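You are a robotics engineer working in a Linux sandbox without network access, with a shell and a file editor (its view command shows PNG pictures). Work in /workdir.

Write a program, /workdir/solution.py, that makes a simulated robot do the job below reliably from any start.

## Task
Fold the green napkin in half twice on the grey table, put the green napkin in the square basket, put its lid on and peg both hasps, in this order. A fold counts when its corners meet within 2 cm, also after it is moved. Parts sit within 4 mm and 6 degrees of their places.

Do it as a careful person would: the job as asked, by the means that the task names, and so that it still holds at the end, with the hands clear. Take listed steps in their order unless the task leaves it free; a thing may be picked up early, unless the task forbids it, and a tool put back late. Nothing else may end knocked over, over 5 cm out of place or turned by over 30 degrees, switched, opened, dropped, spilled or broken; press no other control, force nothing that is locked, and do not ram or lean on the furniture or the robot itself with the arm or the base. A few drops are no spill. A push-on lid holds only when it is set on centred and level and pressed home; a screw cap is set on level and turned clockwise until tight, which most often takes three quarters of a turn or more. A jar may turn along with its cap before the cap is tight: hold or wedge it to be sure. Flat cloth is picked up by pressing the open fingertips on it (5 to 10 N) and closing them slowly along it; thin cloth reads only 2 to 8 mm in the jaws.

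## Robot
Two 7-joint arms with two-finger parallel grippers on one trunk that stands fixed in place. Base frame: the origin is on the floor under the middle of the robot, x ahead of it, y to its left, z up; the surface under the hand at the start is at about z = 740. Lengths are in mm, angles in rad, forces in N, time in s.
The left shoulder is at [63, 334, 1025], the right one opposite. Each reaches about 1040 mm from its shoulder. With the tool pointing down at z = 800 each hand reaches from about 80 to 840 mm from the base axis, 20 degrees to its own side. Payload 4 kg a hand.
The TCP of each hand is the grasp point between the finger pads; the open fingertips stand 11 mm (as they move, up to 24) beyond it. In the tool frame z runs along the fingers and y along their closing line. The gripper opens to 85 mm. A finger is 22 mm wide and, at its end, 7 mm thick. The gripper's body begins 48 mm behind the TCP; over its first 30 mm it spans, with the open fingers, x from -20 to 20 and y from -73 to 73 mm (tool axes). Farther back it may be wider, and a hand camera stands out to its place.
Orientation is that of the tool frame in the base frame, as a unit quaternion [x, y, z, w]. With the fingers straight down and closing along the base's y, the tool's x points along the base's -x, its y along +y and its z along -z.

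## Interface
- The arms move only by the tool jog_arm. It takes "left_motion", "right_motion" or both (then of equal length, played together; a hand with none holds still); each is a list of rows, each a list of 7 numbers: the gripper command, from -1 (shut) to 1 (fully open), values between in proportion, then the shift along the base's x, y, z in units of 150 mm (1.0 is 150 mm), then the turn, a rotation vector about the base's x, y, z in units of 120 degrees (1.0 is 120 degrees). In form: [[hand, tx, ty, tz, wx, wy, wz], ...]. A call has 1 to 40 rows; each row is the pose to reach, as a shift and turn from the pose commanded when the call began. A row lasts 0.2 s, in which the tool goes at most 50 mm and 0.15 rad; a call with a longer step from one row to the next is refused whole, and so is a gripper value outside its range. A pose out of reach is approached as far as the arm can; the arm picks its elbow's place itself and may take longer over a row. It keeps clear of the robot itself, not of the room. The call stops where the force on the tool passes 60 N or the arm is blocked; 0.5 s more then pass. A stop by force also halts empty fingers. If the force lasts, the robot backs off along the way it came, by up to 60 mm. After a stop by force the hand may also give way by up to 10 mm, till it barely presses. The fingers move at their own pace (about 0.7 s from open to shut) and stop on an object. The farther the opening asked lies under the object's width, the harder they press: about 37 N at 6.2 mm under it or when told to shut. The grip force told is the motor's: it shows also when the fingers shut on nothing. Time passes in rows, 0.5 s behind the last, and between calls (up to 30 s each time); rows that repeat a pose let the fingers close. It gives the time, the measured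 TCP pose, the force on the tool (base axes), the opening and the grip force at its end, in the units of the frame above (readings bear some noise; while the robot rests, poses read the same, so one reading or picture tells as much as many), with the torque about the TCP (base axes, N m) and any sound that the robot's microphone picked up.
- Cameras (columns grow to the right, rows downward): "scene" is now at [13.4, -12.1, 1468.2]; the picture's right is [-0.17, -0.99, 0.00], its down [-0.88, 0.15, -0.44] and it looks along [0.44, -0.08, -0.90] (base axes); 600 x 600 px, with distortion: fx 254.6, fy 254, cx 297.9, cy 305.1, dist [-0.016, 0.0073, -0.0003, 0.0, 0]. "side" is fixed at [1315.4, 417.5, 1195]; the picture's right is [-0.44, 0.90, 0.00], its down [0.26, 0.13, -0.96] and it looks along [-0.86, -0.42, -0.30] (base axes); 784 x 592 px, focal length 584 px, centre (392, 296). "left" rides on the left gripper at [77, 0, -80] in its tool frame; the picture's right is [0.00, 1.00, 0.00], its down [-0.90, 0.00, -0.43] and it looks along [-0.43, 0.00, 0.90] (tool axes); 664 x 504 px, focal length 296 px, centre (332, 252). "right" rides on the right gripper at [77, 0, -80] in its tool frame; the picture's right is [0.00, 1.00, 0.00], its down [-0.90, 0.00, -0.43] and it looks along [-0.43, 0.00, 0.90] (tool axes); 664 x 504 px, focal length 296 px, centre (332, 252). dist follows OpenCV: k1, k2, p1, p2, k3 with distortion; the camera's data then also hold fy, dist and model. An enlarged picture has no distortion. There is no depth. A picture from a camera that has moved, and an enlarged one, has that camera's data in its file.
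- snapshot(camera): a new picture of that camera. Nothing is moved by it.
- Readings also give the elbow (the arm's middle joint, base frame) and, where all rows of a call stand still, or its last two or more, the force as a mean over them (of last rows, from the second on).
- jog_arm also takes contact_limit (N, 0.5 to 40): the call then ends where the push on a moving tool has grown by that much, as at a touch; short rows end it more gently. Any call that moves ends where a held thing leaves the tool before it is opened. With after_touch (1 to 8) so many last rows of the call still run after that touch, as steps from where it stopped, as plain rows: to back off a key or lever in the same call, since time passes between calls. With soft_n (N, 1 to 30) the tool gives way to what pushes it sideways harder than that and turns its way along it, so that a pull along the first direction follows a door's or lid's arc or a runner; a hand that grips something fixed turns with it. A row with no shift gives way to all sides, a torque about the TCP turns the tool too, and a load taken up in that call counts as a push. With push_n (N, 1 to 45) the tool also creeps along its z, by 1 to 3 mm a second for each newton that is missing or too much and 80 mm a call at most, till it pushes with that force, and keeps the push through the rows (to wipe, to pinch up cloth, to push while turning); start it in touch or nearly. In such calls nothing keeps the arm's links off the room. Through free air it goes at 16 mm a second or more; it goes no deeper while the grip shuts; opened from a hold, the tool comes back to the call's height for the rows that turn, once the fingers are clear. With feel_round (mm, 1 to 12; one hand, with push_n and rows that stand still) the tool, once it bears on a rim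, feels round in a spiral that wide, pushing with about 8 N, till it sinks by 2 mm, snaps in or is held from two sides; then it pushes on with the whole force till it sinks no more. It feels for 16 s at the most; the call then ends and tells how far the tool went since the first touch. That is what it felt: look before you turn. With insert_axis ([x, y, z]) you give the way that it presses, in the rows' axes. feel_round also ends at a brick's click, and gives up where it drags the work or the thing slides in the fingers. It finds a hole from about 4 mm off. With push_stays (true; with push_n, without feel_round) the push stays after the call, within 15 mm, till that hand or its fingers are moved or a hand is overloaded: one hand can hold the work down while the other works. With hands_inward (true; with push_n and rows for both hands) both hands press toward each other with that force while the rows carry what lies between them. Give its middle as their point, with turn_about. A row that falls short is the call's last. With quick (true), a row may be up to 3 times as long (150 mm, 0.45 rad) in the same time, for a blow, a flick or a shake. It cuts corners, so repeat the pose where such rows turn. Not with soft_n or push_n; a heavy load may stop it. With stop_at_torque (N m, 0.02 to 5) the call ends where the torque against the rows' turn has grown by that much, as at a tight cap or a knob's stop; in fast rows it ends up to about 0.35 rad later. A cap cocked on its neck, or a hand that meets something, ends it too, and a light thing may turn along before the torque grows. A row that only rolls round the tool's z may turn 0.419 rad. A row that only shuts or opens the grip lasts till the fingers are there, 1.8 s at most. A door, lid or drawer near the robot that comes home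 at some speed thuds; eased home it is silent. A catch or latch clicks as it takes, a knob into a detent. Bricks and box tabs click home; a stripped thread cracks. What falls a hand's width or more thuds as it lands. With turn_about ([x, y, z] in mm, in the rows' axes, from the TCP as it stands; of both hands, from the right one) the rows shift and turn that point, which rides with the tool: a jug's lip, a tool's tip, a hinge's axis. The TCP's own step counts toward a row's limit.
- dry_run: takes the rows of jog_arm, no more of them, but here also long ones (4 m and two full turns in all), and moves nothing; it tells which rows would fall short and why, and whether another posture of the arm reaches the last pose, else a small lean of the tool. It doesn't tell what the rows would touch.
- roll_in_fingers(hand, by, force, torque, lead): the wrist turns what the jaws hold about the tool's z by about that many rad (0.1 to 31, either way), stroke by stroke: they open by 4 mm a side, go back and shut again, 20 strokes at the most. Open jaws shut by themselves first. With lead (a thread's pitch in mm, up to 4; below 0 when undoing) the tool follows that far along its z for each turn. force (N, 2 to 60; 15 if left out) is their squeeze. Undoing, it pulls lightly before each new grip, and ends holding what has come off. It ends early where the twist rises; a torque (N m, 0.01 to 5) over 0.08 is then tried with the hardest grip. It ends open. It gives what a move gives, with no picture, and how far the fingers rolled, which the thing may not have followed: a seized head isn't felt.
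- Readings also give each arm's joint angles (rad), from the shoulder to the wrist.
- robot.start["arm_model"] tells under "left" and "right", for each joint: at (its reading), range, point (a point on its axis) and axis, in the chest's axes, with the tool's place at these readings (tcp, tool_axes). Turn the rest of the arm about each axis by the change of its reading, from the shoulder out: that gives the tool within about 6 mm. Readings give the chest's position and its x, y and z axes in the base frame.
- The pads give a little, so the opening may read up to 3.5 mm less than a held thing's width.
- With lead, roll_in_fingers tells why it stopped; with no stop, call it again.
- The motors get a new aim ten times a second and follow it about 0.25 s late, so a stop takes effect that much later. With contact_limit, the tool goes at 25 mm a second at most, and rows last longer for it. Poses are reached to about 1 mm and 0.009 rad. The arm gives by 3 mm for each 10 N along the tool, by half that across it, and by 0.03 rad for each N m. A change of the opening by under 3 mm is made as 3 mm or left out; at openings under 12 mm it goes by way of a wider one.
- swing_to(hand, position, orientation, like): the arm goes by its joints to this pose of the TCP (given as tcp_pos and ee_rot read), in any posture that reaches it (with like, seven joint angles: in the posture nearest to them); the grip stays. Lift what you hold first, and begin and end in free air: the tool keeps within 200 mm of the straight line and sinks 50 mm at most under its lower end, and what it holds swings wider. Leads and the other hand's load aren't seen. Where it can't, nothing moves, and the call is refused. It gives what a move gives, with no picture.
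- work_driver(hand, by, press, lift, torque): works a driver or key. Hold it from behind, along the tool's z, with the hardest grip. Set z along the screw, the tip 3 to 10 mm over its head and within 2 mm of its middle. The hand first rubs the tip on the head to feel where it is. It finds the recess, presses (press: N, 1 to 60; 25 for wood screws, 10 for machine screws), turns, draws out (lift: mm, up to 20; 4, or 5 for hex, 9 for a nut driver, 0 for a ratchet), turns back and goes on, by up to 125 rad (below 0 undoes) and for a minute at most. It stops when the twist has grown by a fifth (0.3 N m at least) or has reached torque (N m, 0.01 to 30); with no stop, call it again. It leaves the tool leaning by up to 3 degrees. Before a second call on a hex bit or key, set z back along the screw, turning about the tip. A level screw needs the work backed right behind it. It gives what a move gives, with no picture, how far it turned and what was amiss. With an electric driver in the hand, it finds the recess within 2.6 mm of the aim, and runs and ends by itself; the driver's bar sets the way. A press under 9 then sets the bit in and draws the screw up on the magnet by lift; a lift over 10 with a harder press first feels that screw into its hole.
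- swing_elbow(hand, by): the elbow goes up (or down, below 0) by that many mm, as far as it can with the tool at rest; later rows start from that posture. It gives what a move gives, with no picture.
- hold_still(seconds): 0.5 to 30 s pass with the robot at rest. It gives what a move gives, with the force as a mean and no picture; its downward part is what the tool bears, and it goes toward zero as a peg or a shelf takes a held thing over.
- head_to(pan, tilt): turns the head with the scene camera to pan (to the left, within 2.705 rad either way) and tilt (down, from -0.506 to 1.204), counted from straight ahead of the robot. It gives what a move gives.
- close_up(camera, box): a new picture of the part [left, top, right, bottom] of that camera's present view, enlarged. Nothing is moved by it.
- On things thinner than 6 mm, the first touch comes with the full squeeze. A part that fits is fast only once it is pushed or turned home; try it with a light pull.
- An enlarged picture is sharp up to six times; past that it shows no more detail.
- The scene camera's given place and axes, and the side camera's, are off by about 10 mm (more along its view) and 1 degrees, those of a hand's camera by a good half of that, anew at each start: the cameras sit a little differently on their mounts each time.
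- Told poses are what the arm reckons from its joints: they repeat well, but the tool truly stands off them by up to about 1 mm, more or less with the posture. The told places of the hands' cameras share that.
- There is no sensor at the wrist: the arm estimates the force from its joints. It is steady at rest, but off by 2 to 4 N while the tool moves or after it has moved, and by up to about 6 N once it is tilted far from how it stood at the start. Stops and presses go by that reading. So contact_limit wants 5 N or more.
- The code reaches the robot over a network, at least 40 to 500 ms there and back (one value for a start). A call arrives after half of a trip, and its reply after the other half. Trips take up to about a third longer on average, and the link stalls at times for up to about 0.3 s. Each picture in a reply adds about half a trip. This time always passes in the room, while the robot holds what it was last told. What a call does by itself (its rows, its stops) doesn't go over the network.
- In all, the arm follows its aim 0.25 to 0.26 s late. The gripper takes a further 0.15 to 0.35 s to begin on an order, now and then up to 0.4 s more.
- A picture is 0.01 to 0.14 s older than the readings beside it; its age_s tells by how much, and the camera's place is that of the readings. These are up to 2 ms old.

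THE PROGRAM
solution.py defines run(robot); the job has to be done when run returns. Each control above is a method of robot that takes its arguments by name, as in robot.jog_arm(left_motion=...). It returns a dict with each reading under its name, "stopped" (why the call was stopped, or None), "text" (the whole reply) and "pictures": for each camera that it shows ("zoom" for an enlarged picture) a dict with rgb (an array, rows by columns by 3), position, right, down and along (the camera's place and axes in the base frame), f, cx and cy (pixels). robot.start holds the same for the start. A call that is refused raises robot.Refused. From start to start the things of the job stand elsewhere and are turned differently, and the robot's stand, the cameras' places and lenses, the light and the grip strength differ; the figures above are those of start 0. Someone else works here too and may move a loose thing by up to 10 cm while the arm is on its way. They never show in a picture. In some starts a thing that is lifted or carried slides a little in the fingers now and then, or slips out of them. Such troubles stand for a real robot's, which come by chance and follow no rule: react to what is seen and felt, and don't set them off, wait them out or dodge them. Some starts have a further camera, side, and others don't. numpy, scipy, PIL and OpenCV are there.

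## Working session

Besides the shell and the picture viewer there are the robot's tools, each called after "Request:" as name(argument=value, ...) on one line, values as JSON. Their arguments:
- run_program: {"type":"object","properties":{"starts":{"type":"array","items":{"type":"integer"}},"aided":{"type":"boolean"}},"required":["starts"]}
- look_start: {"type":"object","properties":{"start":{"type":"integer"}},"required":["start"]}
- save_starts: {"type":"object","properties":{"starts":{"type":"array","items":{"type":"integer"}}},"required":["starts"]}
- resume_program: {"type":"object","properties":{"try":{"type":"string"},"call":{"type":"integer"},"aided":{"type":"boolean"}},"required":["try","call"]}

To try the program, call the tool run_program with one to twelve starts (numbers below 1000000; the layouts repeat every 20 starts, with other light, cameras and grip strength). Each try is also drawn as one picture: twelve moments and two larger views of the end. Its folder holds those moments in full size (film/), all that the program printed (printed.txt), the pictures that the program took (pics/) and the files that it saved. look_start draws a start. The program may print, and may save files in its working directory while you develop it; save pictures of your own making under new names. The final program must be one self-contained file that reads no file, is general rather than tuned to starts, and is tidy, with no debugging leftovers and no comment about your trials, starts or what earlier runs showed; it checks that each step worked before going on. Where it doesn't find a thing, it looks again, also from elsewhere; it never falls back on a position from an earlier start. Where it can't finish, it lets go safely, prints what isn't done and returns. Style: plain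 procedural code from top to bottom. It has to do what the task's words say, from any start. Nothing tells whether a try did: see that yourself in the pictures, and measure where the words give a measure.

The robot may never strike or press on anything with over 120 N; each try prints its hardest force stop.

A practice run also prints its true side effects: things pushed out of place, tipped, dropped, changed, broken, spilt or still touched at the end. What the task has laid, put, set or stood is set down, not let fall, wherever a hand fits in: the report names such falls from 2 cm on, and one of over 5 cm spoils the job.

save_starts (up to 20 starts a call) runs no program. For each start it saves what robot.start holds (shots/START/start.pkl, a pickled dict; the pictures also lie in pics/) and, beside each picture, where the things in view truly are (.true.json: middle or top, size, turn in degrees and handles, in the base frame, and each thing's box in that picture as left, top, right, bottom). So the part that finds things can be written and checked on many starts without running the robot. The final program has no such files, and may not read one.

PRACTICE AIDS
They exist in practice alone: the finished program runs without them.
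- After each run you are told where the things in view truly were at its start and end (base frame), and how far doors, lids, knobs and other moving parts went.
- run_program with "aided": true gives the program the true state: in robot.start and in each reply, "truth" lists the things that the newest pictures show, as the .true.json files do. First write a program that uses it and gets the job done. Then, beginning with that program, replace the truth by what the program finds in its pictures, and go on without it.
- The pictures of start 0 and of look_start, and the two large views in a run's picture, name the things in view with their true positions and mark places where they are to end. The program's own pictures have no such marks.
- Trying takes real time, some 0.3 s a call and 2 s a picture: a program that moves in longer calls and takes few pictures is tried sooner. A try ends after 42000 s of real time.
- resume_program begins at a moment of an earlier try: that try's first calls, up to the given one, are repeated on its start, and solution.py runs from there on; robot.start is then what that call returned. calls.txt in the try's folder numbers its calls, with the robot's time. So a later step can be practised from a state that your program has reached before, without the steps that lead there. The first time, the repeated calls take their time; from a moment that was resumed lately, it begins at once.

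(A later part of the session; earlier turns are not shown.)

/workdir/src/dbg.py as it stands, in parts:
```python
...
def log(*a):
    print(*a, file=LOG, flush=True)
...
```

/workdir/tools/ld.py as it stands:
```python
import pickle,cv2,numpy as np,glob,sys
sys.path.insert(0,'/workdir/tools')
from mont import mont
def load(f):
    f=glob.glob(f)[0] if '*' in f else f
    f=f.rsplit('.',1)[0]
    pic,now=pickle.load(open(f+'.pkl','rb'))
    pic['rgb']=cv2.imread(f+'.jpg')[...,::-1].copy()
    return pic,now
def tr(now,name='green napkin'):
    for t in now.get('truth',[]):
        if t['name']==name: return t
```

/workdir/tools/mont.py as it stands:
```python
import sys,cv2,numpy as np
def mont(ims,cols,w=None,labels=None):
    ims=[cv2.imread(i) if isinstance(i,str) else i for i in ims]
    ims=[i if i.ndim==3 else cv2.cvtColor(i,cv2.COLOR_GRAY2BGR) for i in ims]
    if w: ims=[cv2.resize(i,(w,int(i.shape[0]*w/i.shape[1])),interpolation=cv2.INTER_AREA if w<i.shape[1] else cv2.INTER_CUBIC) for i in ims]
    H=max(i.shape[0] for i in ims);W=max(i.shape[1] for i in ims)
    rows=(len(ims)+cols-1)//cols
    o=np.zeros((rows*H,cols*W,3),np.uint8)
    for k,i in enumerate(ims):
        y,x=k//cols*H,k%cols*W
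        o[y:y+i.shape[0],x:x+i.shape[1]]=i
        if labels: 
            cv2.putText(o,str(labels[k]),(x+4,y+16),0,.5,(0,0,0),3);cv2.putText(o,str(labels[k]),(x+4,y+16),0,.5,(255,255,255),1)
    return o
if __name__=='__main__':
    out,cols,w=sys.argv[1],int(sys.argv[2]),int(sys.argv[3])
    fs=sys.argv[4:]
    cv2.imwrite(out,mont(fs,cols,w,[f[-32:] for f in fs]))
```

Request:
run_program(starts=[0,1,3,4,6,8,9,10,11,13,15,7], aided=true)

```text
start 0: the program ran to its end; ended at 150 s after 69 calls; force stops 0; side effects: none; picture: runs/005_start0/film.png
truly, at the start (base frame, mm): green napkin middle [549.0, -29.0, 759.0], its own corners [[519.0, -17.0, 741.0], [460.0, -105.0, 741.0], [591.0, -159.0, 741.0], [664.0, 84.0, 741.0]], 33% lying open; grey table top [635.0, -140.0, 740.0], turned -90.0 degrees; square basket top [550.0, -334.0, 745.0], turned -77.0 degrees; plaited basket middle [550.0, -334.0, 770.0], turned -77.0 degrees; plaited lid middle [472.0, 316.0, 759.0], turned -21.0 degrees; basket peg middle [317.0, -258.0, 760.0], turned -106.0 degrees; basket peg middle [328.0, -425.0, 760.0], turned -88.0 degrees; folded blue t-shirt middle [481.0, -605.0, 771.0], turned -89.0 degrees; folded blue t-shirt middle [480.0, -613.0, 750.0], turned -91.0 degrees
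truly, at the end (base frame, mm): green napkin middle [468.0, 41.0, 745.0], its own corners [[312.0, 69.0, 754.0], [336.0, -10.0, 763.0], [603.0, -138.0, 741.0], [592.0, 148.0, 741.0]], 63% lying open; grey table top [635.0, -140.0, 740.0], turned -90.0 degrees; square basket top [545.0, -345.0, 745.0], turned -79.0 degrees; plaited basket middle [545.0, -345.0, 770.0], turned -79.0 degrees; plaited lid middle [735.0, 420.0, 759.0], turned -90.0 degrees; basket peg middle [317.0, -258.0, 760.0], turned -106.0 degrees; basket peg middle [328.0, -425.0, 760.0], turned -88.0 degrees; folded blue t-shirt middle [481.0, -605.0, 771.0], turned -89.0 degrees; folded blue t-shirt middle [480.0, -613.0, 750.0], turned -91.0 degrees

start 1: the program ran to its end; ended at 158 s after 64 calls; force stops 2, the hardest at 60 N; side effects: none; picture: runs/005_start1/film.png
truly, at the start (base frame, mm): green napkin middle [577.0, 64.0, 759.0], its own corners [[541.0, 78.0, 741.0], [473.0, -6.0, 773.0], [640.0, -43.0, 741.0], [623.0, 178.0, 741.0]], 30% lying open; grey table top [635.0, -90.0, 740.0], turned -90.0 degrees; square basket top [571.0, -274.0, 745.0], turned -82.0 degrees; plaited basket middle [571.0, -274.0, 770.0], turned -82.0 degrees; plaited lid middle [495.0, 358.0, 759.0], turned 107.0 degrees; basket peg middle [336.0, -244.0, 760.0], turned -100.0 degrees; basket peg middle [335.0, -392.0, 760.0], turned -70.0 degrees; folded blue t-shirt middle [481.0, -555.0, 771.0], turned -89.0 degrees; folded blue t-shirt middle [480.0, -563.0, 750.0], turned -91.0 degrees
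truly, at the end (base frame, mm): green napkin middle [490.0, 133.0, 744.0], its own corners [[677.0, 156.0, 748.0], [637.0, 73.0, 741.0], [389.0, -7.0, 745.0], [403.0, 146.0, 761.0]], 54% lying open; grey table top [635.0, -90.0, 740.0], turned -90.0 degrees; square basket top [571.0, -274.0, 745.0], turned -82.0 degrees; plaited basket middle [571.0, -274.0, 770.0], turned -82.0 degrees; plaited lid middle [736.0, 469.0, 759.0], turned 91.0 degrees; basket peg middle [336.0, -244.0, 760.0], turned -100.0 degrees; basket peg middle [335.0, -392.0, 760.0], turned -70.0 degrees; folded blue t-shirt middle [481.0, -555.0, 771.0], turned -89.0 degrees; folded blue t-shirt middle [480.0, -563.0, 750.0], turned -91.0 degrees

start 3: the program ran to its end; ended at 137 s after 64 calls; force stops 0; side effects: none; picture: runs/005_start3/film.png
truly, at the start (base frame, mm): green napkin middle [521.0, 63.0, 760.0], its own corners [[479.0, 77.0, 741.0], [425.0, 8.0, 741.0], [584.0, -25.0, 741.0], [581.0, 173.0, 741.0]], 32% lying open; grey table top [585.0, -90.0, 740.0], turned -90.0 degrees; square basket top [500.0, -276.0, 745.0], turned -84.0 degrees; plaited basket middle [500.0, -276.0, 770.0], turned -84.0 degrees; plaited lid middle [429.0, 355.0, 759.0], turned -77.0 degrees; basket peg middle [278.0, -239.0, 760.0], turned -99.0 degrees; basket peg middle [301.0, -356.0, 760.0], turned -96.0 degrees; folded blue t-shirt middle [431.0, -555.0, 771.0], turned -89.0 degrees; folded blue t-shirt middle [430.0, -563.0, 750.0], turned -91.0 degrees; small yellow t-shirt middle [793.0, -581.0, 772.0], its own corners (two of the hem, then the upper outer ends) [[714.0, -585.0, 741.0], [786.0, -577.0, 741.0], [842.0, -679.0, 741.0], [738.0, -504.0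, 741.0]], the middle of its top edge [877.0, -603.0, 745.0], 20% lying open
truly, at the end (base frame, mm): green napkin middle [376.0, 83.0, 744.0], its own corners [[553.0, 203.0, 741.0], [484.0, -93.0, 741.0], [357.0, -56.0, 742.0], [325.0, 252.0, 748.0]], 68% lying open; grey table top [585.0, -90.0, 740.0], turned -90.0 degrees; square basket top [500.0, -276.0, 745.0], turned -84.0 degrees; plaited basket middle [500.0, -276.0, 770.0], turned -84.0 degrees; plaited lid middle [514.0, 386.0, 759.0], turned -77.0 degrees; basket peg middle [278.0, -239.0, 760.0], turned -99.0 degrees; basket peg middle [301.0, -356.0, 760.0], turned -96.0 degrees; folded blue t-shirt middle [431.0, -555.0, 771.0], turned -89.0 degrees; folded blue t-shirt middle [430.0, -563.0, 750.0], turned -91.0 degrees

start 4: the program ran to its end; ended at 140 s after 64 calls; force stops 0; side effects: none; picture: runs/005_start4/film.png
truly, at the start (base frame, mm): green napkin middle [530.0, -9.0, 758.0], its own corners [[501.0, 0.0, 741.0], [434.0, -81.0, 741.0], [612.0, -126.0, 741.0], [640.0, 124.0, 741.0]], 37% lying open; grey table top [635.0, -90.0, 740.0], turned -90.0 degrees; square basket top [572.0, -274.0, 745.0], turned -7.0 degrees; plaited basket middle [572.0, -274.0, 770.0], turned -7.0 degrees; plaited lid middle [464.0, 422.0, 759.0], turned -149.0 degrees; basket peg middle [333.0, -222.0, 760.0], turned -105.0 degrees; basket peg middle [326.0, -348.0, 760.0], turned -72.0 degrees; folded blue t-shirt middle [481.0, -555.0, 771.0], turned -89.0 degrees; folded blue t-shirt middle [480.0, -563.0, 750.0], turned -91.0 degrees
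truly, at the end (base frame, mm): green napkin middle [502.0, 119.0, 743.0], its own corners [[664.0, 298.0, 741.0], [654.0, -14.0, 741.0], [424.0, -63.0, 746.0], [404.0, 268.0, 741.0]], 78% lying open; grey table top [635.0, -90.0, 740.0], turned -90.0 degrees; square basket top [576.0, -276.0, 745.0], turned -8.0 degrees; plaited basket middle [576.0, -276.0, 770.0], turned -8.0 degrees; plaited lid middle [734.0, 469.0, 759.0], turned -90.0 degrees; basket peg middle [333.0, -222.0, 760.0], turned -105.0 degrees; basket peg middle [326.0, -348.0, 760.0], turned -72.0 degrees; folded blue t-shirt middle [481.0, -555.0, 771.0], turned -89.0 degrees; folded blue t-shirt middle [480.0, -563.0, 750.0], turned -91.0 degrees

start 6: the program ran to its end; ended at 117 s after 59 calls; force stops 1, the hardest at 68 N; side effects: none; picture: runs/005_start6/film.png
truly, at the start (base frame, mm): green napkin middle [450.0, -59.0, 759.0], its own corners [[432.0, -29.0, 741.0], [350.0, -119.0, 741.0], [485.0, -195.0, 741.0], [565.0, 42.0, 741.0]], 35% lying open; grey table top [585.0, -140.0, 740.0], turned -90.0 degrees; square basket top [506.0, -314.0, 745.0], turned -84.0 degrees; plaited basket middle [506.0, -314.0, 770.0], turned -84.0 degrees; plaited lid middle [436.0, 302.0, 759.0], turned 58.0 degrees; basket peg middle [306.0, -303.0, 760.0], turned -115.0 degrees; basket peg middle [287.0, -444.0, 760.0], turned -89.0 degrees; folded blue t-shirt middle [431.0, -605.0, 771.0], turned -89.0 degrees; folded blue t-shirt middle [430.0, -613.0, 750.0], turned -91.0 degrees
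truly, at the end (base frame, mm): green napkin middle [479.0, -73.0, 752.0], its own corners [[545.0, -28.0, 753.0], [328.0, -79.0, 752.0], [513.0, -99.0, 741.0], [615.0, -81.0, 751.0]], 45% lying open; grey table top [585.0, -140.0, 740.0], turned -90.0 degrees; square basket top [511.0, -353.0, 745.0], turned -83.0 degrees; plaited basket middle [511.0, -353.0, 770.0], turned -83.0 degrees; plaited lid middle [684.0, 420.0, 759.0], turned 91.0 degrees; basket peg middle [306.0, -303.0, 760.0], turned -115.0 degrees; basket peg middle [287.0, -444.0, 760.0], turned -89.0 degrees; folded blue t-shirt middle [431.0, -605.0, 771.0], turned -89.0 degrees; folded blue t-shirt middle [430.0, -613.0, 750.0], turned -91.0 degrees

start 8: the program ran to its end; ended at 167 s after 69 calls; force stops 0; side effects: none; picture: runs/005_start8/film.png
truly, at the start (base frame, mm): green napkin middle [423.0, 21.0, 760.0], its own corners [[402.0, 35.0, 741.0], [327.0, -40.0, 741.0], [480.0, -101.0, 741.0], [542.0, 140.0, 741.0]], 34% lying open; grey table top [585.0, -140.0, 740.0], turned -90.0 degrees; square basket top [498.0, -323.0, 745.0], turned -98.0 degrees; plaited basket middle [498.0, -323.0, 770.0], turned -98.0 degrees; plaited lid middle [414.0, 309.0, 759.0], turned 168.0 degrees; basket peg middle [292.0, -280.0, 760.0], turned -106.0 degrees; basket peg middle [281.0, -406.0, 760.0], turned -83.0 degrees; folded blue t-shirt middle [431.0, -605.0, 771.0], turned -89.0 degrees; folded blue t-shirt middle [430.0, -613.0, 750.0], turned -91.0 degrees
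truly, at the end (base frame, mm): green napkin middle [445.0, 61.0, 742.0], its own corners [[345.0, 241.0, 742.0], [336.0, -111.0, 742.0], [545.0, -112.0, 741.0], [553.0, 186.0, 745.0]], 78% lying open; grey table top [585.0, -140.0, 740.0], turned -90.0 degrees; square basket top [498.0, -323.0, 745.0], turned -98.0 degrees; plaited basket middle [498.0, -323.0, 770.0], turned -98.0 degrees; plaited lid middle [686.0, 420.0, 759.0], turned 91.0 degrees; basket peg middle [292.0, -280.0, 760.0], turned -106.0 degrees; basket peg middle [281.0, -406.0, 760.0], turned -83.0 degrees; folded blue t-shirt middle [431.0, -605.0, 771.0], turned -89.0 degrees; folded blue t-shirt middle [430.0, -613.0, 750.0], turned -91.0 degrees

start 9: the program ran to its end; ended at 143 s after 64 calls; force stops 0; side effects: none; picture: runs/005_start9/film.png
truly, at the start (base frame, mm): green napkin middle [568.0, 9.0, 759.0], its own corners [[525.0, 31.0, 741.0], [459.0, -59.0, 749.0], [600.0, -146.0, 741.0], [663.0, 107.0, 741.0]], 34% lying open; grey table top [635.0, -90.0, 740.0], turned -90.0 degrees; square basket top [577.0, -287.0, 745.0], turned -87.0 degrees; plaited basket middle [577.0, -287.0, 770.0], turned -87.0 degrees; plaited lid middle [487.0, 410.0, 759.0], turned -106.0 degrees; basket peg middle [343.0, -225.0, 760.0], turned -59.0 degrees; basket peg middle [358.0, -392.0, 760.0], turned -69.0 degrees; folded blue t-shirt middle [481.0, -555.0, 771.0], turned -89.0 degrees; folded blue t-shirt middle [480.0, -563.0, 750.0], turned -91.0 degrees
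truly, at the end (base frame, mm): green napkin middle [661.0, 178.0, 751.0], its own corners [[743.0, 353.0, 741.0], [768.0, 49.0, 741.0], [638.0, 4.0, 761.0], [607.0, 265.0, 752.0]], 43% lying open; grey table top [635.0, -90.0, 740.0], turned -90.0 degrees; square basket top [559.0, -271.0, 745.0], turned -84.0 degrees; plaited basket middle [559.0, -271.0, 770.0], turned -84.0 degrees; plaited lid middle [735.0, 471.0, 759.0], turned -91.0 degrees; basket peg middle [343.0, -225.0, 760.0], turned -59.0 degrees; basket peg middle [358.0, -392.0, 760.0], turned -69.0 degrees; folded blue t-shirt middle [481.0, -555.0, 771.0], turned -89.0 degrees; folded blue t-shirt middle [480.0, -563.0, 750.0], turned -91.0 degrees

start 10: the program ran to its end; ended at 114 s after 54 calls; force stops 0; side effects: none; picture: runs/005_start10/film.png
truly, at the start (base frame, mm): green napkin middle [570.0, 10.0, 757.0], its own corners [[535.0, 23.0, 741.0], [485.0, -81.0, 741.0], [668.0, -80.0, 741.0], [624.0, 110.0, 741.0]], 32% lying open; grey table top [635.0, -140.0, 740.0], turned -90.0 degrees; square basket top [564.0, -326.0, 745.0], turned -78.0 degrees; plaited basket middle [564.0, -326.0, 770.0], turned -78.0 degrees; plaited lid middle [449.0, 349.0, 759.0], turned 176.0 degrees; basket peg middle [340.0, -286.0, 760.0], turned -101.0 degrees; basket peg middle [325.0, -434.0, 760.0], turned -101.0 degrees; folded blue t-shirt middle [481.0, -605.0, 771.0], turned -89.0 degrees; folded blue t-shirt middle [480.0, -613.0, 750.0], turned -91.0 degrees
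truly, at the end (base frame, mm): green napkin middle [500.0, 58.0, 748.0], its own corners [[668.0, 212.0, 741.0], [595.0, -115.0, 741.0], [428.0, -72.0, 742.0], [417.0, 184.0, 741.0]], 65% lying open; grey table top [635.0, -140.0, 740.0], turned -90.0 degrees; square basket top [564.0, -326.0, 745.0], turned -78.0 degrees; plaited basket middle [564.0, -326.0, 770.0], turned -78.0 degrees; plaited lid middle [735.0, 420.0, 759.0], turned 90.0 degrees; basket peg middle [340.0, -286.0, 760.0], turned -101.0 degrees; basket peg middle [325.0, -434.0, 760.0], turned -101.0 degrees; folded blue t-shirt middle [481.0, -605.0, 771.0], turned -89.0 degrees; folded blue t-shirt middle [480.0, -613.0, 750.0], turned -91.0 degrees

start 11: the program ran to its end; ended at 152 s after 69 calls; force stops 0; side effects: none; picture: runs/005_start11/film.png
truly, at the start (base frame, mm): green napkin middle [510.0, 70.0, 760.0], its own corners [[474.0, 86.0, 741.0], [401.0, 12.0, 741.0], [566.0, -30.0, 746.0], [576.0, 137.0, 741.0]], 26% lying open; grey table top [585.0, -90.0, 740.0], turned -90.0 degrees; square basket top [527.0, -251.0, 745.0], turned 111.0 degrees; plaited basket middle [527.0, -251.0, 770.0], turned 111.0 degrees; plaited lid middle [437.0, 362.0, 759.0], turned 10.0 degrees; basket peg middle [292.0, -243.0, 760.0], turned -120.0 degrees; basket peg middle [286.0, -364.0, 760.0], turned -77.0 degrees; folded blue t-shirt middle [431.0, -555.0, 771.0], turned -89.0 degrees; folded blue t-shirt middle [430.0, -563.0, 750.0], turned -91.0 degrees
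truly, at the end (base frame, mm): green napkin middle [490.0, 149.0, 745.0], its own corners [[549.0, 258.0, 741.0], [441.0, -28.0, 746.0], [639.0, 2.0, 741.0], [587.0, 340.0, 741.0]], 59% lying open; grey table top [585.0, -90.0, 740.0], turned -90.0 degrees; square basket top [527.0, -251.0, 745.0], turned 111.0 degrees; plaited basket middle [527.0, -251.0, 770.0], turned 111.0 degrees; plaited lid middle [688.0, 486.0, 759.0], turned 89.0 degrees; basket peg middle [292.0, -243.0, 760.0], turned -120.0 degrees; basket peg middle [286.0, -364.0, 760.0], turned -77.0 degrees; folded blue t-shirt middle [431.0, -555.0, 771.0], turned -89.0 degrees; folded blue t-shirt middle [430.0, -563.0, 750.0], turned -91.0 degrees

start 13: the program ran to its end; ended at 180 s after 74 calls; force stops 0; side effects: none; picture: runs/005_start13/film.png
truly, at the start (base frame, mm): green napkin middle [541.0, 16.0, 758.0], its own corners [[506.0, 38.0, 741.0], [433.0, -15.0, 741.0], [618.0, -83.0, 741.0], [617.0, 119.0, 741.0]], 34% lying open; grey table top [635.0, -90.0, 740.0], turned -90.0 degrees; square basket top [584.0, -287.0, 745.0], turned -97.0 degrees; plaited basket middle [584.0, -287.0, 770.0], turned -97.0 degrees; plaited lid middle [496.0, 360.0, 759.0], turned -18.0 degrees; basket peg middle [350.0, -252.0, 760.0], turned -83.0 degrees; basket peg middle [339.0, -385.0, 760.0], turned -94.0 degrees; folded blue t-shirt middle [481.0, -555.0, 771.0], turned -89.0 degrees; folded blue t-shirt middle [480.0, -563.0, 750.0], turned -91.0 degrees
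truly, at the end (base frame, mm): green napkin middle [548.0, 111.0, 742.0], its own corners [[681.0, 290.0, 741.0], [675.0, -62.0, 741.0], [451.0, -66.0, 741.0], [506.0, 255.0, 741.0]], 78% lying open; grey table top [635.0, -90.0, 740.0], turned -90.0 degrees; square basket top [584.0, -287.0, 745.0], turned -97.0 degrees; plaited basket middle [584.0, -287.0, 770.0], turned -97.0 degrees; plaited lid middle [734.0, 470.0, 759.0], turned -91.0 degrees; basket peg middle [350.0, -252.0, 760.0], turned -83.0 degrees; basket peg middle [339.0, -385.0, 760.0], turned -94.0 degrees; folded blue t-shirt middle [481.0, -555.0, 771.0], turned -89.0 degrees; folded blue t-shirt middle [480.0, -563.0, 750.0], turned -91.0 degrees

start 15: the program ran to its end; ended at 120 s after 54 calls; force stops 0; side effects: none; picture: runs/005_start15/film.png
truly, at the start (base frame, mm): green napkin middle [423.0, -6.0, 760.0], its own corners [[390.0, 26.0, 741.0], [313.0, -36.0, 741.0], [475.0, -99.0, 741.0], [523.0, 46.0, 741.0]], 31% lying open; grey table top [585.0, -90.0, 740.0], turned -90.0 degrees; square basket top [472.0, -259.0, 745.0], turned -10.0 degrees; plaited basket middle [472.0, -259.0, 770.0], turned -10.0 degrees; plaited lid middle [429.0, 356.0, 759.0], turned -162.0 degrees; basket peg middle [274.0, -224.0, 760.0], turned -123.0 degrees; basket peg middle [296.0, -369.0, 760.0], turned -88.0 degrees; folded blue t-shirt middle [431.0, -555.0, 771.0], turned -89.0 degrees; folded blue t-shirt middle [430.0, -563.0, 750.0], turned -91.0 degrees
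truly, at the end (base frame, mm): green napkin middle [567.0, 308.0, 758.0], its own corners [[532.0, 431.0, 741.0], [695.0, 258.0, 741.0], [671.0, 213.0, 741.0], [478.0, 350.0, 754.0]], 32% lying open; grey table top [585.0, -90.0, 740.0], turned -90.0 degrees; square basket top [437.0, -257.0, 745.0], turned -15.0 degrees; plaited basket middle [437.0, -257.0, 770.0], turned -15.0 degrees; plaited lid middle [686.0, 471.0, 759.0], turned -90.0 degrees; basket peg middle [274.0, -224.0, 760.0], turned -123.0 degrees; basket peg middle [296.0, -369.0, 760.0], turned -88.0 degrees; folded blue t-shirt middle [431.0, -555.0, 771.0], turned -89.0 degrees; folded blue t-shirt middle [430.0, -563.0, 750.0], turned -91.0 degrees

start 7: the program ran to its end; ended at 119 s after 54 calls; force stops 0; side effects: none; picture: runs/005_start7/film.png
truly, at the start (base frame, mm): green napkin middle [480.0, -50.0, 759.0], its own corners [[446.0, -35.0, 742.0], [374.0, -96.0, 741.0], [546.0, -136.0, 741.0], [570.0, 68.0, 741.0]], 36% lying open; grey table top [585.0, -190.0, 740.0], turned -90.0 degrees; square basket top [497.0, -365.0, 745.0], turned 178.0 degrees; plaited basket middle [497.0, -365.0, 770.0], turned 178.0 degrees; plaited lid middle [437.0, 277.0, 759.0], turned 145.0 degrees; basket peg middle [310.0, -307.0, 760.0], turned -127.0 degrees; basket peg middle [286.0, -498.0, 760.0], turned -88.0 degrees; folded blue t-shirt middle [431.0, -655.0, 771.0], turned -89.0 degrees; folded blue t-shirt middle [430.0, -663.0, 750.0], turned -91.0 degrees; small yellow t-shirt middle [793.0, -681.0, 772.0], its own corners (two of the hem, then the upper outer ends) [[714.0, -686.0, 741.0], [786.0, -677.0, 741.0], [842.0, -779.0, 741.0], [738.0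, -604.0, 741.0]], the middle of its top edge [877.0, -703.0, 745.0], 20% lying open
truly, at the end (base frame, mm): green napkin middle [476.0, 16.0, 745.0], its own corners [[623.0, 205.0, 741.0], [595.0, -84.0, 741.0], [328.0, -146.0, 753.0], [391.0, 140.0, 741.0]], 76% lying open; grey table top [585.0, -190.0, 740.0], turned -90.0 degrees; square basket top [497.0, -365.0, 745.0], turned 178.0 degrees; plaited basket middle [497.0, -365.0, 770.0], turned 178.0 degrees; plaited lid middle [685.0, 370.0, 759.0], turned 90.0 degrees; basket peg middle [310.0, -307.0, 760.0], turned -127.0 degrees; basket peg middle [286.0, -498.0, 760.0], turned -88.0 degrees; folded blue t-shirt middle [431.0, -655.0, 771.0], turned -89.0 degrees
```

```bash
cd /workdir; for s in 0 1 3 4 6 8 9 10 11 13 15 7; do echo "== $(head -1 runs/005_start$s/log.txt)"; python3 - $s <<'E'
import sys,re
L=open('runs/005_start%s/log.txt'%sys.argv[1]).read().split('\n')
import numpy as np
o='';tips=None
for l in L:
    if 'corner' in l: o+=l.split()[-1][0]
    if l.startswith(('PINCH','stretch')): o+=' '+l[0]+'/'.join(re.findall(r'\] w([\d.]+)',l))
    if l.startswith('TIPS'): tips=eval(l[5:])
    if '_laid' in l or '_top' in l:
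        m=re.search(r'(\[\[.*\]\]) ([\d.]+)',l)
        if not m: continue
        oc=np.array(eval(m.group(1)))
        if tips: o+=' | '+' '.join(str((oc[i]-[p[0],p[1],741]).astype(int).tolist()).replace(' ','') for i,p in tips.items())
        if '_top' in l: print('  ',o,'open',m.group(2)); o='';tips=None
E
done
```

```text
== layout 0 D -2 0
    open 0.33
   tt P2.3/2.1 s2.3/2.1 | [4,16,7] [8,-36,16] | [4,25,1] [14,-36,0] open 0.67
   tC P2.8/2.3 s0.0/2.3 | [215,-253,3] [5,8,13] | [215,-252,3] [11,5,16] open 0.33
   tt P4.4/2.3 s2.1/2.1 | [198,25,10] [-4,2,34] | [198,25,10] [-64,-20,23] open 0.45
   tt P4.4/3.7 s2.1/2.1 | [-19,-58,13] [-3,39,12] | [-44,-52,12] [-32,31,22] open 0.64
   tC P5.3/0.0 open 0.63
== layout 1 X -2 0
    open 0.3
   tt P3.3/2.4 s2.7/2.4 | [31,10,12] [10,10,10] | [38,4,11] [23,-5,13] open 0.47
   tt P3.6/2.1 s3.3/2.1 | [90,-76,0] [1,18,12] | [90,-73,0] [4,6,1] open 0.53
   tC P0.0/3.9 open 0.53
   tC P2.7/2.7 s2.4/2.4 | [39,-23,20] [0,-12,15] | [40,-27,19] [23,-5,20] open 0.53
   tt P0.0/2.1 open 0.54
== layout 3 D 8 0
    open 0.32
   tt P2.2/2.2 s3.0/2.2 | [12,-7,2] [-3,3,15] | [15,-3,1] [14,-4,19] open 0.65
   CC P1.1/3.3 s0.7/3.0 | [-83,-209,0] [7,6,216] | [-78,-218,5] [-75,-31,0] open 0.45
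   tt P1.9/6.7 open 0.5
   tt P5.5/3.0 s2.2/3.0 | [23,10,16] [25,-14,4] | [4,9,6] [32,-12,1] open 0.71
   CC P6.7/4.1 open 0.68
== layout 4 X 8 0
    open 0.37
   tt P2.9/2.9 s2.3/2.9 | [-5,-3,3] [6,-9,17] | [5,9,9] [27,-21,5] open 0.59
   Ct P2.3/2.3 s2.0/1.6 | [13,17,10] [72,-42,0] | [12,16,1] [73,-43,0] open 0.76
   tC P2.3/2.9 s2.3/2.3 | [14,-7,0] [14,-16,7] | [8,-9,0] [26,-13,8] open 0.85
   CC P2.0/6.8 open 0.76
   tC P0.0/2.0 open 0.78
== layout 6 D 16 0
    open 0.35
   tt P0.0/0.0 open 0.35
   tt P16.4/23.6 open 0.36
   tt P2.0/2.3 s2.0/2.3 | [11,8,8] [56,-3,4] | [-56,38,11] [56,-20,0] open 0.78
   CC P1.3/2.0 s0.0/2.0 | [240,-247,12] [22,26,20] | [240,-247,12] [23,3,11] open 0.45
   tt P0.0/0.0 open 0.45
== layout 8 X 16 0
    open 0.34
   tt P2.0/2.0 s2.0/2.0 | [-9,25,14] [9,-21,19] | [-8,30,22] [7,-28,0] open 0.7
   CC P2.0/2.0 s2.0/2.0 | [14,11,11] [15,-9,5] | [12,10,1] [16,-8,0] open 0.89
   tC P2.0/2.0 s2.0/2.0 | [20,5,5] [14,-15,6] | [21,1,0] [11,-11,0] open 0.89
   CC P2.0/2.0 s2.0/2.0 | [14,15,7] [10,-16,1] | [13,14,1] [3,-17,1] open 0.88
   tt P3.6/5.6 open 0.78
== layout 9 D -2 0.65
    open 0.34
   tt P2.9/2.9 s2.5/2.9 | [14,-13,86] [3,-32,100] | [41,0,0] [46,-18,2] open 0.62
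   CC P1.4/2.5 s0.0/2.5 | [23,-120,0] [7,-4,169] | [20,-110,0] [44,-49,0] open 0.5
   Ct P3.6/54.7 s1.4/0.0 | [13,3,192] [116,216,0] | [68,105,0] [129,201,0] open 0.43
   CC P0.0/0.0 open 0.43
   tC P0.0/0.0 open 0.43
== layout 10 X -2 0.65
    open 0.32
   tt P7.2/2.0 s7.2/2.0 | [2,12,37] [1,-4,64] | [-12,16,0] [23,-15,1] open 0.65
   CC P0.0/0.0 open 0.65
   CC P0.0/0.0 open 0.65
   CC P0.0/0.0 open 0.65
   CC P0.0/0.0 open 0.65
== layout 11 D 8 0.65
    open 0.26
   tt P2.8/2.0 s2.8/2.0 | [-26,35,96] [-9,-68,118] | [-44,19,0] [9,-72,0] open 0.42
   CC P2.0/2.4 s2.0/2.4 | [8,-34,109] [8,4,87] | [63,-39,1] [-63,-3,6] open 0.61
   CC P3.2/0.0 open 0.62
   CC P2.4/1.2 s2.4/1.2 | [4,-24,160] [-81,102,3] | [-24,17,6] [-73,92,4] open 0.63
   tC P1.6/2.4 s1.6/2.4 | [-22,-53,170] [10,13,123] | [88,-27,0] [0,-4,5] open 0.59
== layout 13 X 8 0.65
    open 0.34
   tt P3.6/3.6 s3.1/2.9 | [-6,1,71] [-7,15,66] | [46,21,16] [28,-5,0] open 0.63
   tC P2.3/2.3 s2.1/2.3 | [5,60,83] [15,-10,65] | [-41,56,1] [-36,21,0] open 0.76
   CC P2.3/2.9 s2.3/2.1 | [10,14,86] [6,-17,67] | [46,-7,0] [12,-18,3] open 0.79
   CC P2.3/2.3 s2.3/2.1 | [15,15,92] [22,2,56] | [42,0,1] [20,6,0] open 0.77
   CC P2.3/3.6 s2.3/2.1 | [12,11,83] [11,-8,68] | [44,7,0] [20,-6,0] open 0.78
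== layout 15 D 16 0.65
    open 0.31
   tt P3.3/56.1 s2.7/0.0 | [8,25,128] [230,280,0] | [22,41,13] [230,277,0] open 0.32
   tC P0.0/0.0 open 0.32
   tC P0.0/0.0 open 0.32
   tC P0.0/0.0 open 0.32
   tC P0.0/0.0 open 0.32
== layout 7 X 16 0.65
    open 0.36
   tt P2.3/12.4 s2.3/2.0 | [7,1,47] [37,-39,37] | [26,11,0] [-28,-49,12] open 0.76
   Ct P0.0/0.0 open 0.76
   Ct P0.0/0.0 open 0.76
   Ct P0.0/0.0 open 0.76
   Ct P0.0/0.0 open 0.76
```

```bash
cd /workdir; sed -E 's/F\[[^]]*\]//g' runs/005_start13/log.txt | sed -n '20,38p' | cut -c1-200; echo; sed -E 's/F\[[^]]*\]//g' runs/005_start8/log.txt | sed -n '20,38p' | cut -c1-200; grep -h stopped runs/005_start*/log.txt | sed -E 's/row [0-9]+//' | sort | uniq -c;  python3 tools/mont.py v/a.png 6 320 $(for s in 8 13 4 10 7; do ls runs/005_start$s/p*_top.jpg; done)
```

```text
    p07_left_top [[538, 280, 741], [703, -18, 741], [458, -19, 741], [491, 225, 757]] 0.63 782.0
left corner 0 tip [590. 234.] true [538. 280. 741.] tucked
right corner 1 tip [703. -18.] true [703. -18. 741.] CLEAN
PINCH w45 f8 t=70.2 wall=546 l [561.8, 218.8, 765.4]  w2.3 g7 q7 0.42 | r [673.5, -1.9, 765.0]  w2.3 g4 q7 0.90
lifted t=72.1 wall=566 l [530.5, 219.1, 829.9]  w2.3 g6 q7 0.37 | r [642.3, -3.5, 828.6]  w2.3 g4 q7 0.85
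    p08_left_pinched [[531, 281, 801], [650, -13, 789], [482, -37, 741], [488, 220, 775]] 0.5 819.0
    p09_right_pinched [[531, 281, 801], [650, -13, 789], [482, -37, 741], [488, 220, 774]] 0.5 819.0
up t=75.1 wall=600 l [716.1, 216.8, 1129.2]  w2.1 g6 q7 0.70 | r [716.2, -26.4, 1129.2]  w2.3 g4 q7 0.82
stopped stopped in row 1 (right hand): the force on the tool changed by as muc
stretch t=76.7 wall=615 l [714.9, 227.9, 1129.5]  w2.1 g6 q7 0.71 | r [715.4, -37.6, 1129.9]  w2.3 g4 q7 0.83
    p10_scene_taut [[734, 287, 1099], [740, -47, 1097], [712, -61, 812], [721, 244, 822]] 0.11 1125.0
laid t=80.3 wall=648 l [439.5, 224.2, 853.0]  w2.3 g6 q7 -0.67 | r [415.8, -34.8, 834.1]  w2.3 g4 q7 -0.94
TIPS {0: [454.0, 224.0, 833.0], 1: [430.0, -35.0, 815.0]}
    p11_left_laid [[459, 284, 824], [445, -45, 806], [690, -73, 741], [688, 260, 741]] 0.7 844.0
released t=82.6 wall=663 l [400.6, 224.3, 913.6]  w35.1 g0 q7 -0.64 | r [375.3, -34.6, 894.8]  w35.1 g0 q7 -0.67
    p12_left_top [[413, 280, 742], [394, -14, 741], [690, -73, 741], [688, 260, 741]] 0.76 773.0
left corner 3 tip [688. 260.] true [688. 260. 741.] CLEAN
right corner 2 tip [690. -73.] true [690. -73. 741.] CLEAN
PINCH w45 f8 t=99.1 wall=738 l [659.4, 244.7, 765.6]  w2.3 g10 q7 0.77 | r [661.0, -56.5, 765.2]  w2.9 g28 q7 0.98

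    p07_left_top [[580, 240, 741], [542, -107, 741], [313, -74, 741], [297, 193, 763]] 0.7 775.0
left corner 0 tip [580. 240.] true [580. 240. 741.] CLEAN
right corner 1 tip [ 542. -107.] true [ 542. -107.  741.] CLEAN
PINCH w45 f8 t=69.4 wall=515 l [542.4, 224.1, 765.4]  w2.0 g15 q7 0.82 | r [505.1, -91.4, 765.3]  w2.0 g15 q7 0.70
lifted t=71.3 wall=547 l [511.2, 224.8, 830.9]  w2.0 g15 q7 0.85 | r [474.0, -92.9, 829.1]  w2.0 g15 q7 0.70
    p08_left_pinched [[520, 241, 792], [475, -106, 787], [322, -83, 746], [300, 191, 771]] 0.55 824.0
    p09_right_pinched [[520, 241, 792], [475, -106, 787], [322, -83, 746], [300, 191, 771]] 0.55 824.0
up t=74.6 wall=594 l [666.7, 216.3, 1130.2]  w2.0 g14 q7 0.95 | r [666.5, -97.8, 1131.4]  w2.0 g15 q7 0.82
stopped stopped in row 1 (left hand): the force on the tool changed by as much
stretch t=76.3 wall=615 l [666.2, 227.6, 1130.3]  w2.0 g15 q7 0.98 | r [665.3, -108.2, 1131.1]  w2.0 g14 q7 0.84
    p10_scene_taut [[693, 240, 1104], [694, -117, 1100], [653, -104, 808], [669, 228, 814]] 0.1 1124.0
laid t=80.6 wall=661 l [304.9, 225.4, 781.7]  w2.0 g14 q7 0.38 | r [305.2, -107.3, 781.4]  w2.0 g15 q7 0.34
TIPS {0: [305.0, 226.0, 757.0], 1: [305.0, -107.0, 757.0]}
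    p11_left_laid [[319, 237, 752], [320, -116, 746], [605, -117, 741], [570, 217, 741]] 0.86 775.0
released t=82.9 wall=679 l [265.3, 224.9, 841.6]  w35.2 g0 q7 0.56 | r [265.8, -107.4, 841.3]  w35.2 g0 q7 0.37
    p12_left_top [[317, 236, 742], [321, -115, 741], [605, -117, 741], [570, 217, 741]] 0.89 755.0
left corner 3 tip [593. 227.] true [570. 217. 741.] tucked
right corner 2 tip [ 605. -117.] true [ 605. -117.  741.] CLEAN
PINCH w45 f8 t=99.4 wall=763 l [555.8, 212.0, 765.8]  w2.0 g12 q7 0.74 | r [569.0, -100.8, 765.2]  w2.0 g38 q7 0.84
     17 stopped stopped in  (left hand): the force on the tool changed by as much
      5 stopped stopped in  (left hand): the held thing left the tool; the comman
     12 stopped stopped in  (right hand): the force on the tool changed by as muc
      3 stopped stopped in  (right hand): the force on the tool passed its limit
     10 stopped stopped in  (right hand): the held thing left the tool; the comma
```

View /workdir/v/a.png

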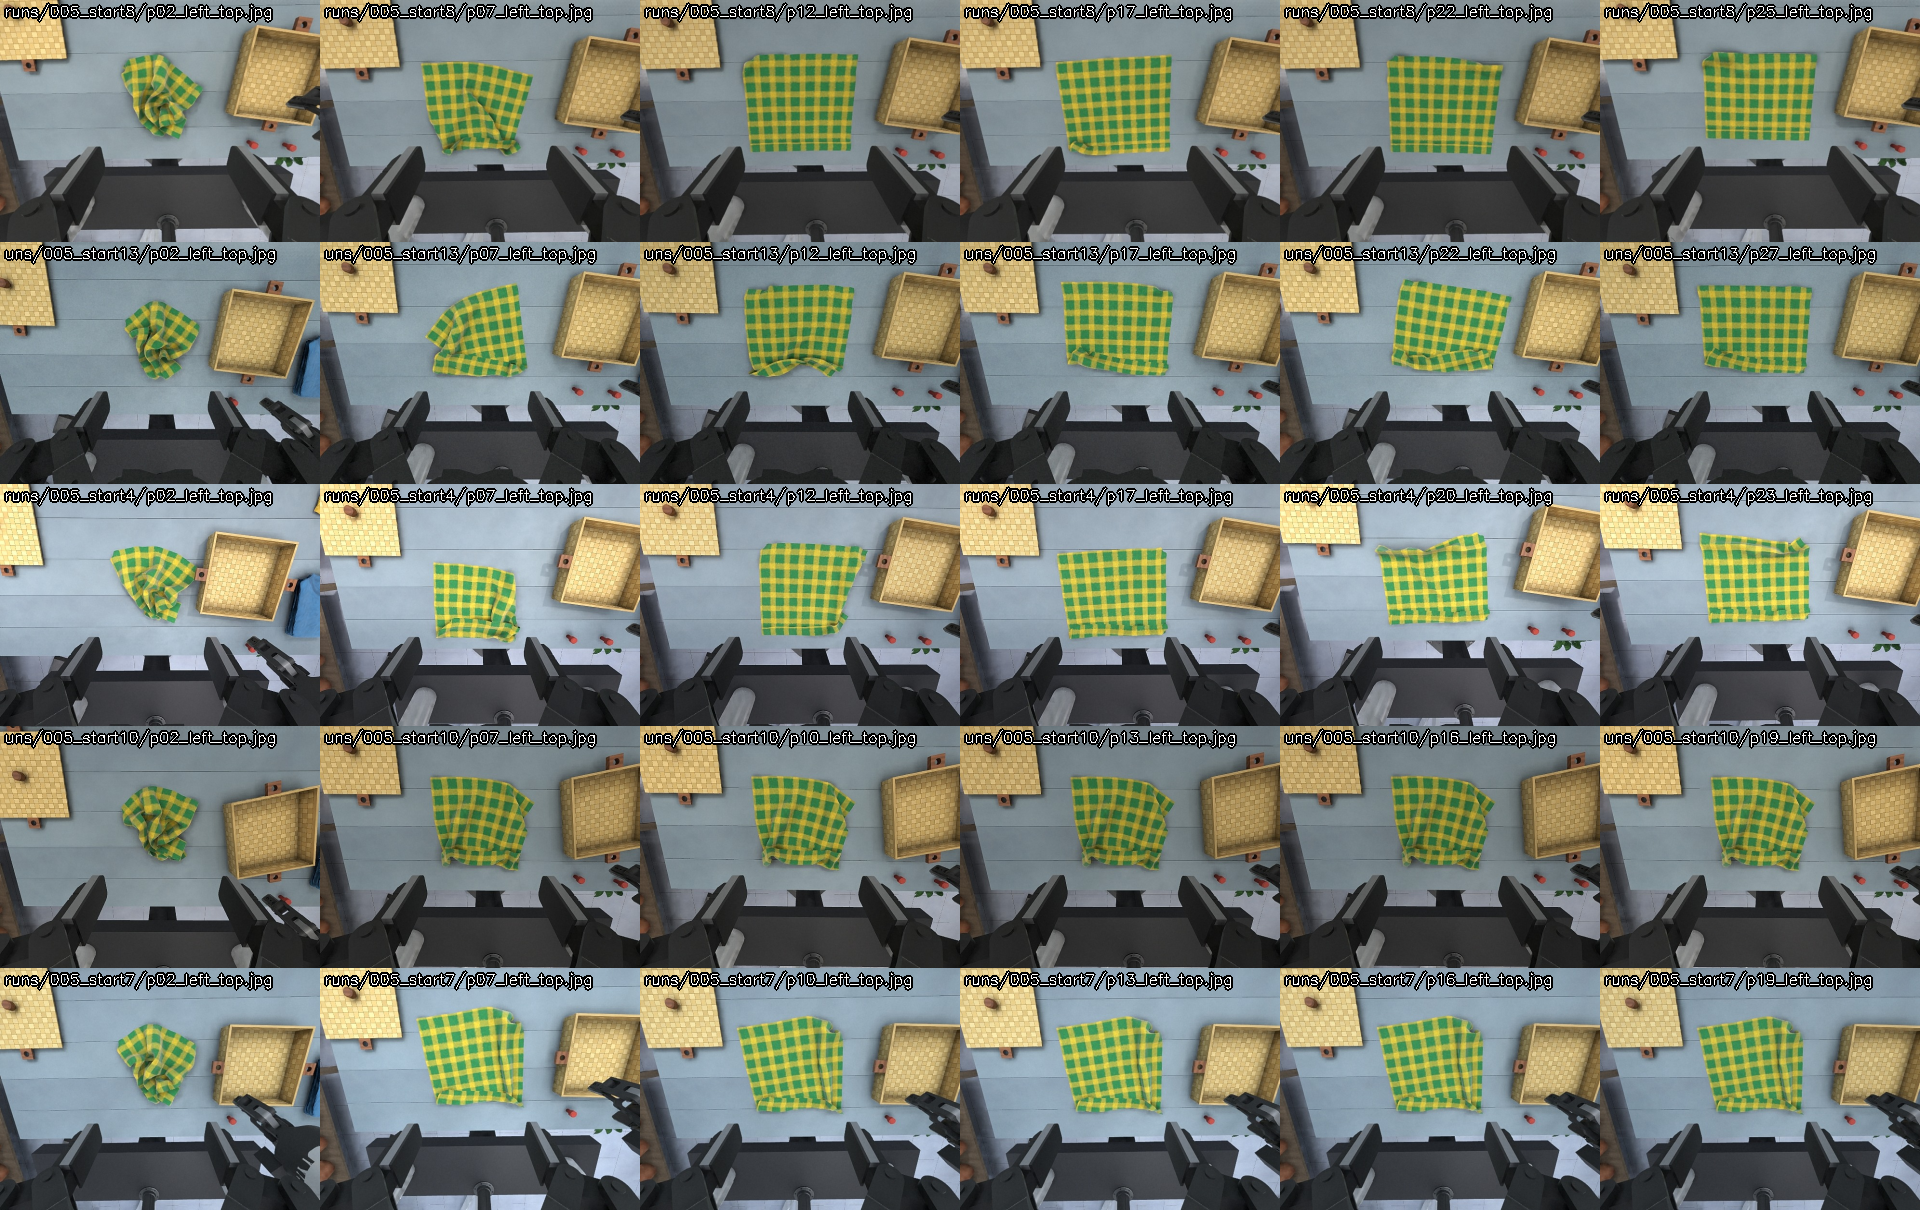

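```bash
cd /workdir; for s in 10 7; do sed -E 's/F\[[^]]*\]//g' runs/005_start$s/log.txt | sed -n '16,27p' | cut -c1-170; done; python3 - <<'E'
import sys; sys.path[:0]=['tools','src']
from ld import *
for s,ps in ((10,(6,7,8)),(7,(6,7,8)),(13,(6,7,8,11))):
    for p in ps:
        pic,now=load(f'runs/005_start{s}/p{p:02d}*.jpg'); print(s,p,now['left_joint angles'],now['right_joint angles'],now['left_ee_rot'],now['right_ee_rot'])
d=pickle.load(open('shots/0/start.pkl','rb'))
fs=['runs/005_start%d/p%s*.jpg'%a for a in [(10,'08'),(7,'09'),(8,'08'),(8,'09'),(8,'11'),(8,'16'),(6,'14'),(6,'15')]]
cv2.imwrite('v/b.png',mont([load(f)[0]['rgb'][100:440,130:530,::-1] for f in fs],4,labels=[f[9:] for f in fs]))
E
```

```text
laid t=48.6 wall=294 l [413.9, 168.1, 833.4]  w6.7 g19 q7 -2.23 | r [390.7, -56.5, 816.0]  w2.0 g35 q7 -1.01
TIPS {3: [429.0, 168.0, 814.0], 2: [405.0, -57.0, 797.0]}
    p06_left_laid [[667, 212, 741], [595, -115, 741], [406, -61, 805], [431, 180, 778]] 0.62 839.0
released t=53.5 wall=333 l [373.5, 168.8, 893.1]  w34.8 g0 q7 -1.99 | r [350.5, -56.8, 875.6]  w35.1 g0 q7 -0.07
    p07_left_top [[668, 212, 741], [595, -115, 741], [428, -72, 742], [417, 184, 741]] 0.65 797.0
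left corner 0 tip [668. 212.] true [668. 212. 741.] CLEAN
right corner 1 tip [ 595. -115.] true [ 595. -115.  741.] CLEAN
PINCH w45 f8 t=63.6 wall=364 l [631.7, 180.0, 878.5]  w0.0 g27 q7 0.43 | r [552.3, -123.9, 860.2]  w0.0 g28 q7 3.06
lifted t=64.6 wall=368 l [601.6, 181.0, 949.2]  w0.0 g27 q7 0.40 | r [521.9, -124.2, 929.8]  w0.0 g28 q7 3.00
    p08_left_pinched [[668, 212, 741], [595, -115, 741], [428, -72, 742], [417, 184, 741]] 0.65 797.0
    p09_right_pinched [[668, 212, 741], [595, -115, 741], [428, -72, 742], [417, 184, 741]] 0.65 797.0
    p10_left_top [[668, 212, 741], [595, -115, 741], [428, -72, 742], [417, 184, 741]] 0.65 797.0
laid t=53.2 wall=405 l [350.9, 128.5, 822.4]  w2.3 g10 q7 -2.12 | r [341.8, -96.8, 814.5]  w2.0 g28 q7 -1.05
TIPS {3: [365.0, 129.0, 803.0], 2: [356.0, -97.0, 795.0]}
    p06_left_laid [[623, 205, 741], [595, -84, 741], [393, -136, 778], [372, 130, 788]] 0.72 828.0
released t=56.4 wall=430 l [310.6, 128.7, 882.3]  w35.3 g0 q7 -2.14 | r [300.9, -96.1, 874.9]  w35.3 g0 q7 -0.17
    p07_left_top [[623, 205, 741], [595, -84, 741], [328, -146, 753], [391, 140, 741]] 0.76 783.0
left corner 0 tip [623. 205.] true [623. 205. 741.] CLEAN
right corner 1 tip [ 609. -109.] true [595. -84. 741.] tucked
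PINCH w45 f8 t=67.0 wall=461 l [570.3, 169.5, 878.7]  w0.0 g22 q7 0.24 | r [549.1, -116.6, 860.6]  w0.0 g22 q7 3.06
lifted t=68.1 wall=466 l [539.7, 169.8, 949.1]  w0.0 g23 q7 0.20 | r [518.6, -116.7, 930.6]  w0.0 g23 q7 3.03
    p08_left_pinched [[623, 205, 741], [595, -84, 741], [328, -146, 753], [391, 140, 741]] 0.76 783.0
    p09_right_pinched [[623, 205, 741], [595, -84, 741], [328, -146, 753], [391, 140, 741]] 0.76 783.0
    p10_left_top [[623, 205, 741], [595, -84, 741], [328, -146, 753], [391, 140, 741]] 0.76 783.0
10 6 [0.269, 0.627, -0.681, 2.527, 2.012, 0.916, -2.234] [1.642, 0.731, 0.775, 2.33, -0.817, -0.119, -1.011] [0.919, -0.232, 0.31, -0.079] [0.882, -0.344, 0.3, -0.113]
10 7 [0.017, 0.756, -1.503, 1.086, 0.99, 1.794, -1.148] [-0.414, 0.367, -0.831, 1.878, -2.827, -1.031, 1.805] [0.995, 0.0, 0.1, 0.001] [0.923, -0.384, 0.001, 0.0]
10 8 [-0.272, 1.171, -1.63, 1.218, 1.223, 1.73, 0.398] [-0.173, 1.321, -1.873, 1.45, -1.791, -1.892, 3.004] [0.769, -0.639, 0.015, -0.001] [0.821, 0.571, 0.001, 0.001]
7 6 [0.278, 1.293, -1.501, 2.527, 1.676, 1.915, -2.121] [1.564, 0.628, 0.518, 2.501, -1.031, -0.349, -1.052] [0.899, -0.304, 0.298, -0.108] [0.849, -0.422, 0.287, -0.137]
7 7 [0.112, 0.735, -1.515, 1.134, 0.967, 1.806, -1.293] [0.002, 0.269, -0.26, 1.89, -3.068, -0.993, 2.063] [0.995, 0.001, 0.098, -0.001] [0.924, -0.383, -0.002, -0.002]
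7 8 [-0.321, 1.169, -1.717, 1.443, 1.194, 1.728, 0.201] [-0.182, 1.258, -1.784, 1.456, -1.859, -1.803, 3.028] [0.769, -0.639, 0.014, 0.003] [0.817, 0.576, 0.004, 0.001]
13 6 [-0.257, 1.131, -1.506, 2.531, 1.854, 1.597, -1.679] [1.632, 0.719, 0.792, 2.164, 0.691, 0.11, -2.66] [0.902, -0.295, 0.3, -0.097] [0.85, -0.42, 0.285, -0.14]
13 7 [-0.117, 0.689, -1.47, 1.173, 0.892, 1.723, -1.086] [0.161, 0.257, -0.072, 1.897, 0.024, 0.984, -1.028] [0.995, 0.001, 0.099, 0.0] [0.924, -0.382, 0.002, 0.0]
13 8 [-0.445, 1.306, -1.566, 1.653, 1.304, 1.541, 0.372] [0.347, 1.108, -0.504, 0.803, 0.466, 1.311, 0.855] [-0.706, 0.708, -0.001, -0.003] [0.707, 0.707, 0.002, 0.001]
13 11 [-0.356, 1.093, -1.51, 2.527, 1.862, 1.527, -0.667] [1.03, 0.586, -0.03, 2.199, 1.567, 0.572, -0.941] [0.674, -0.669, 0.219, -0.225] [0.67, 0.671, 0.222, 0.229]
```

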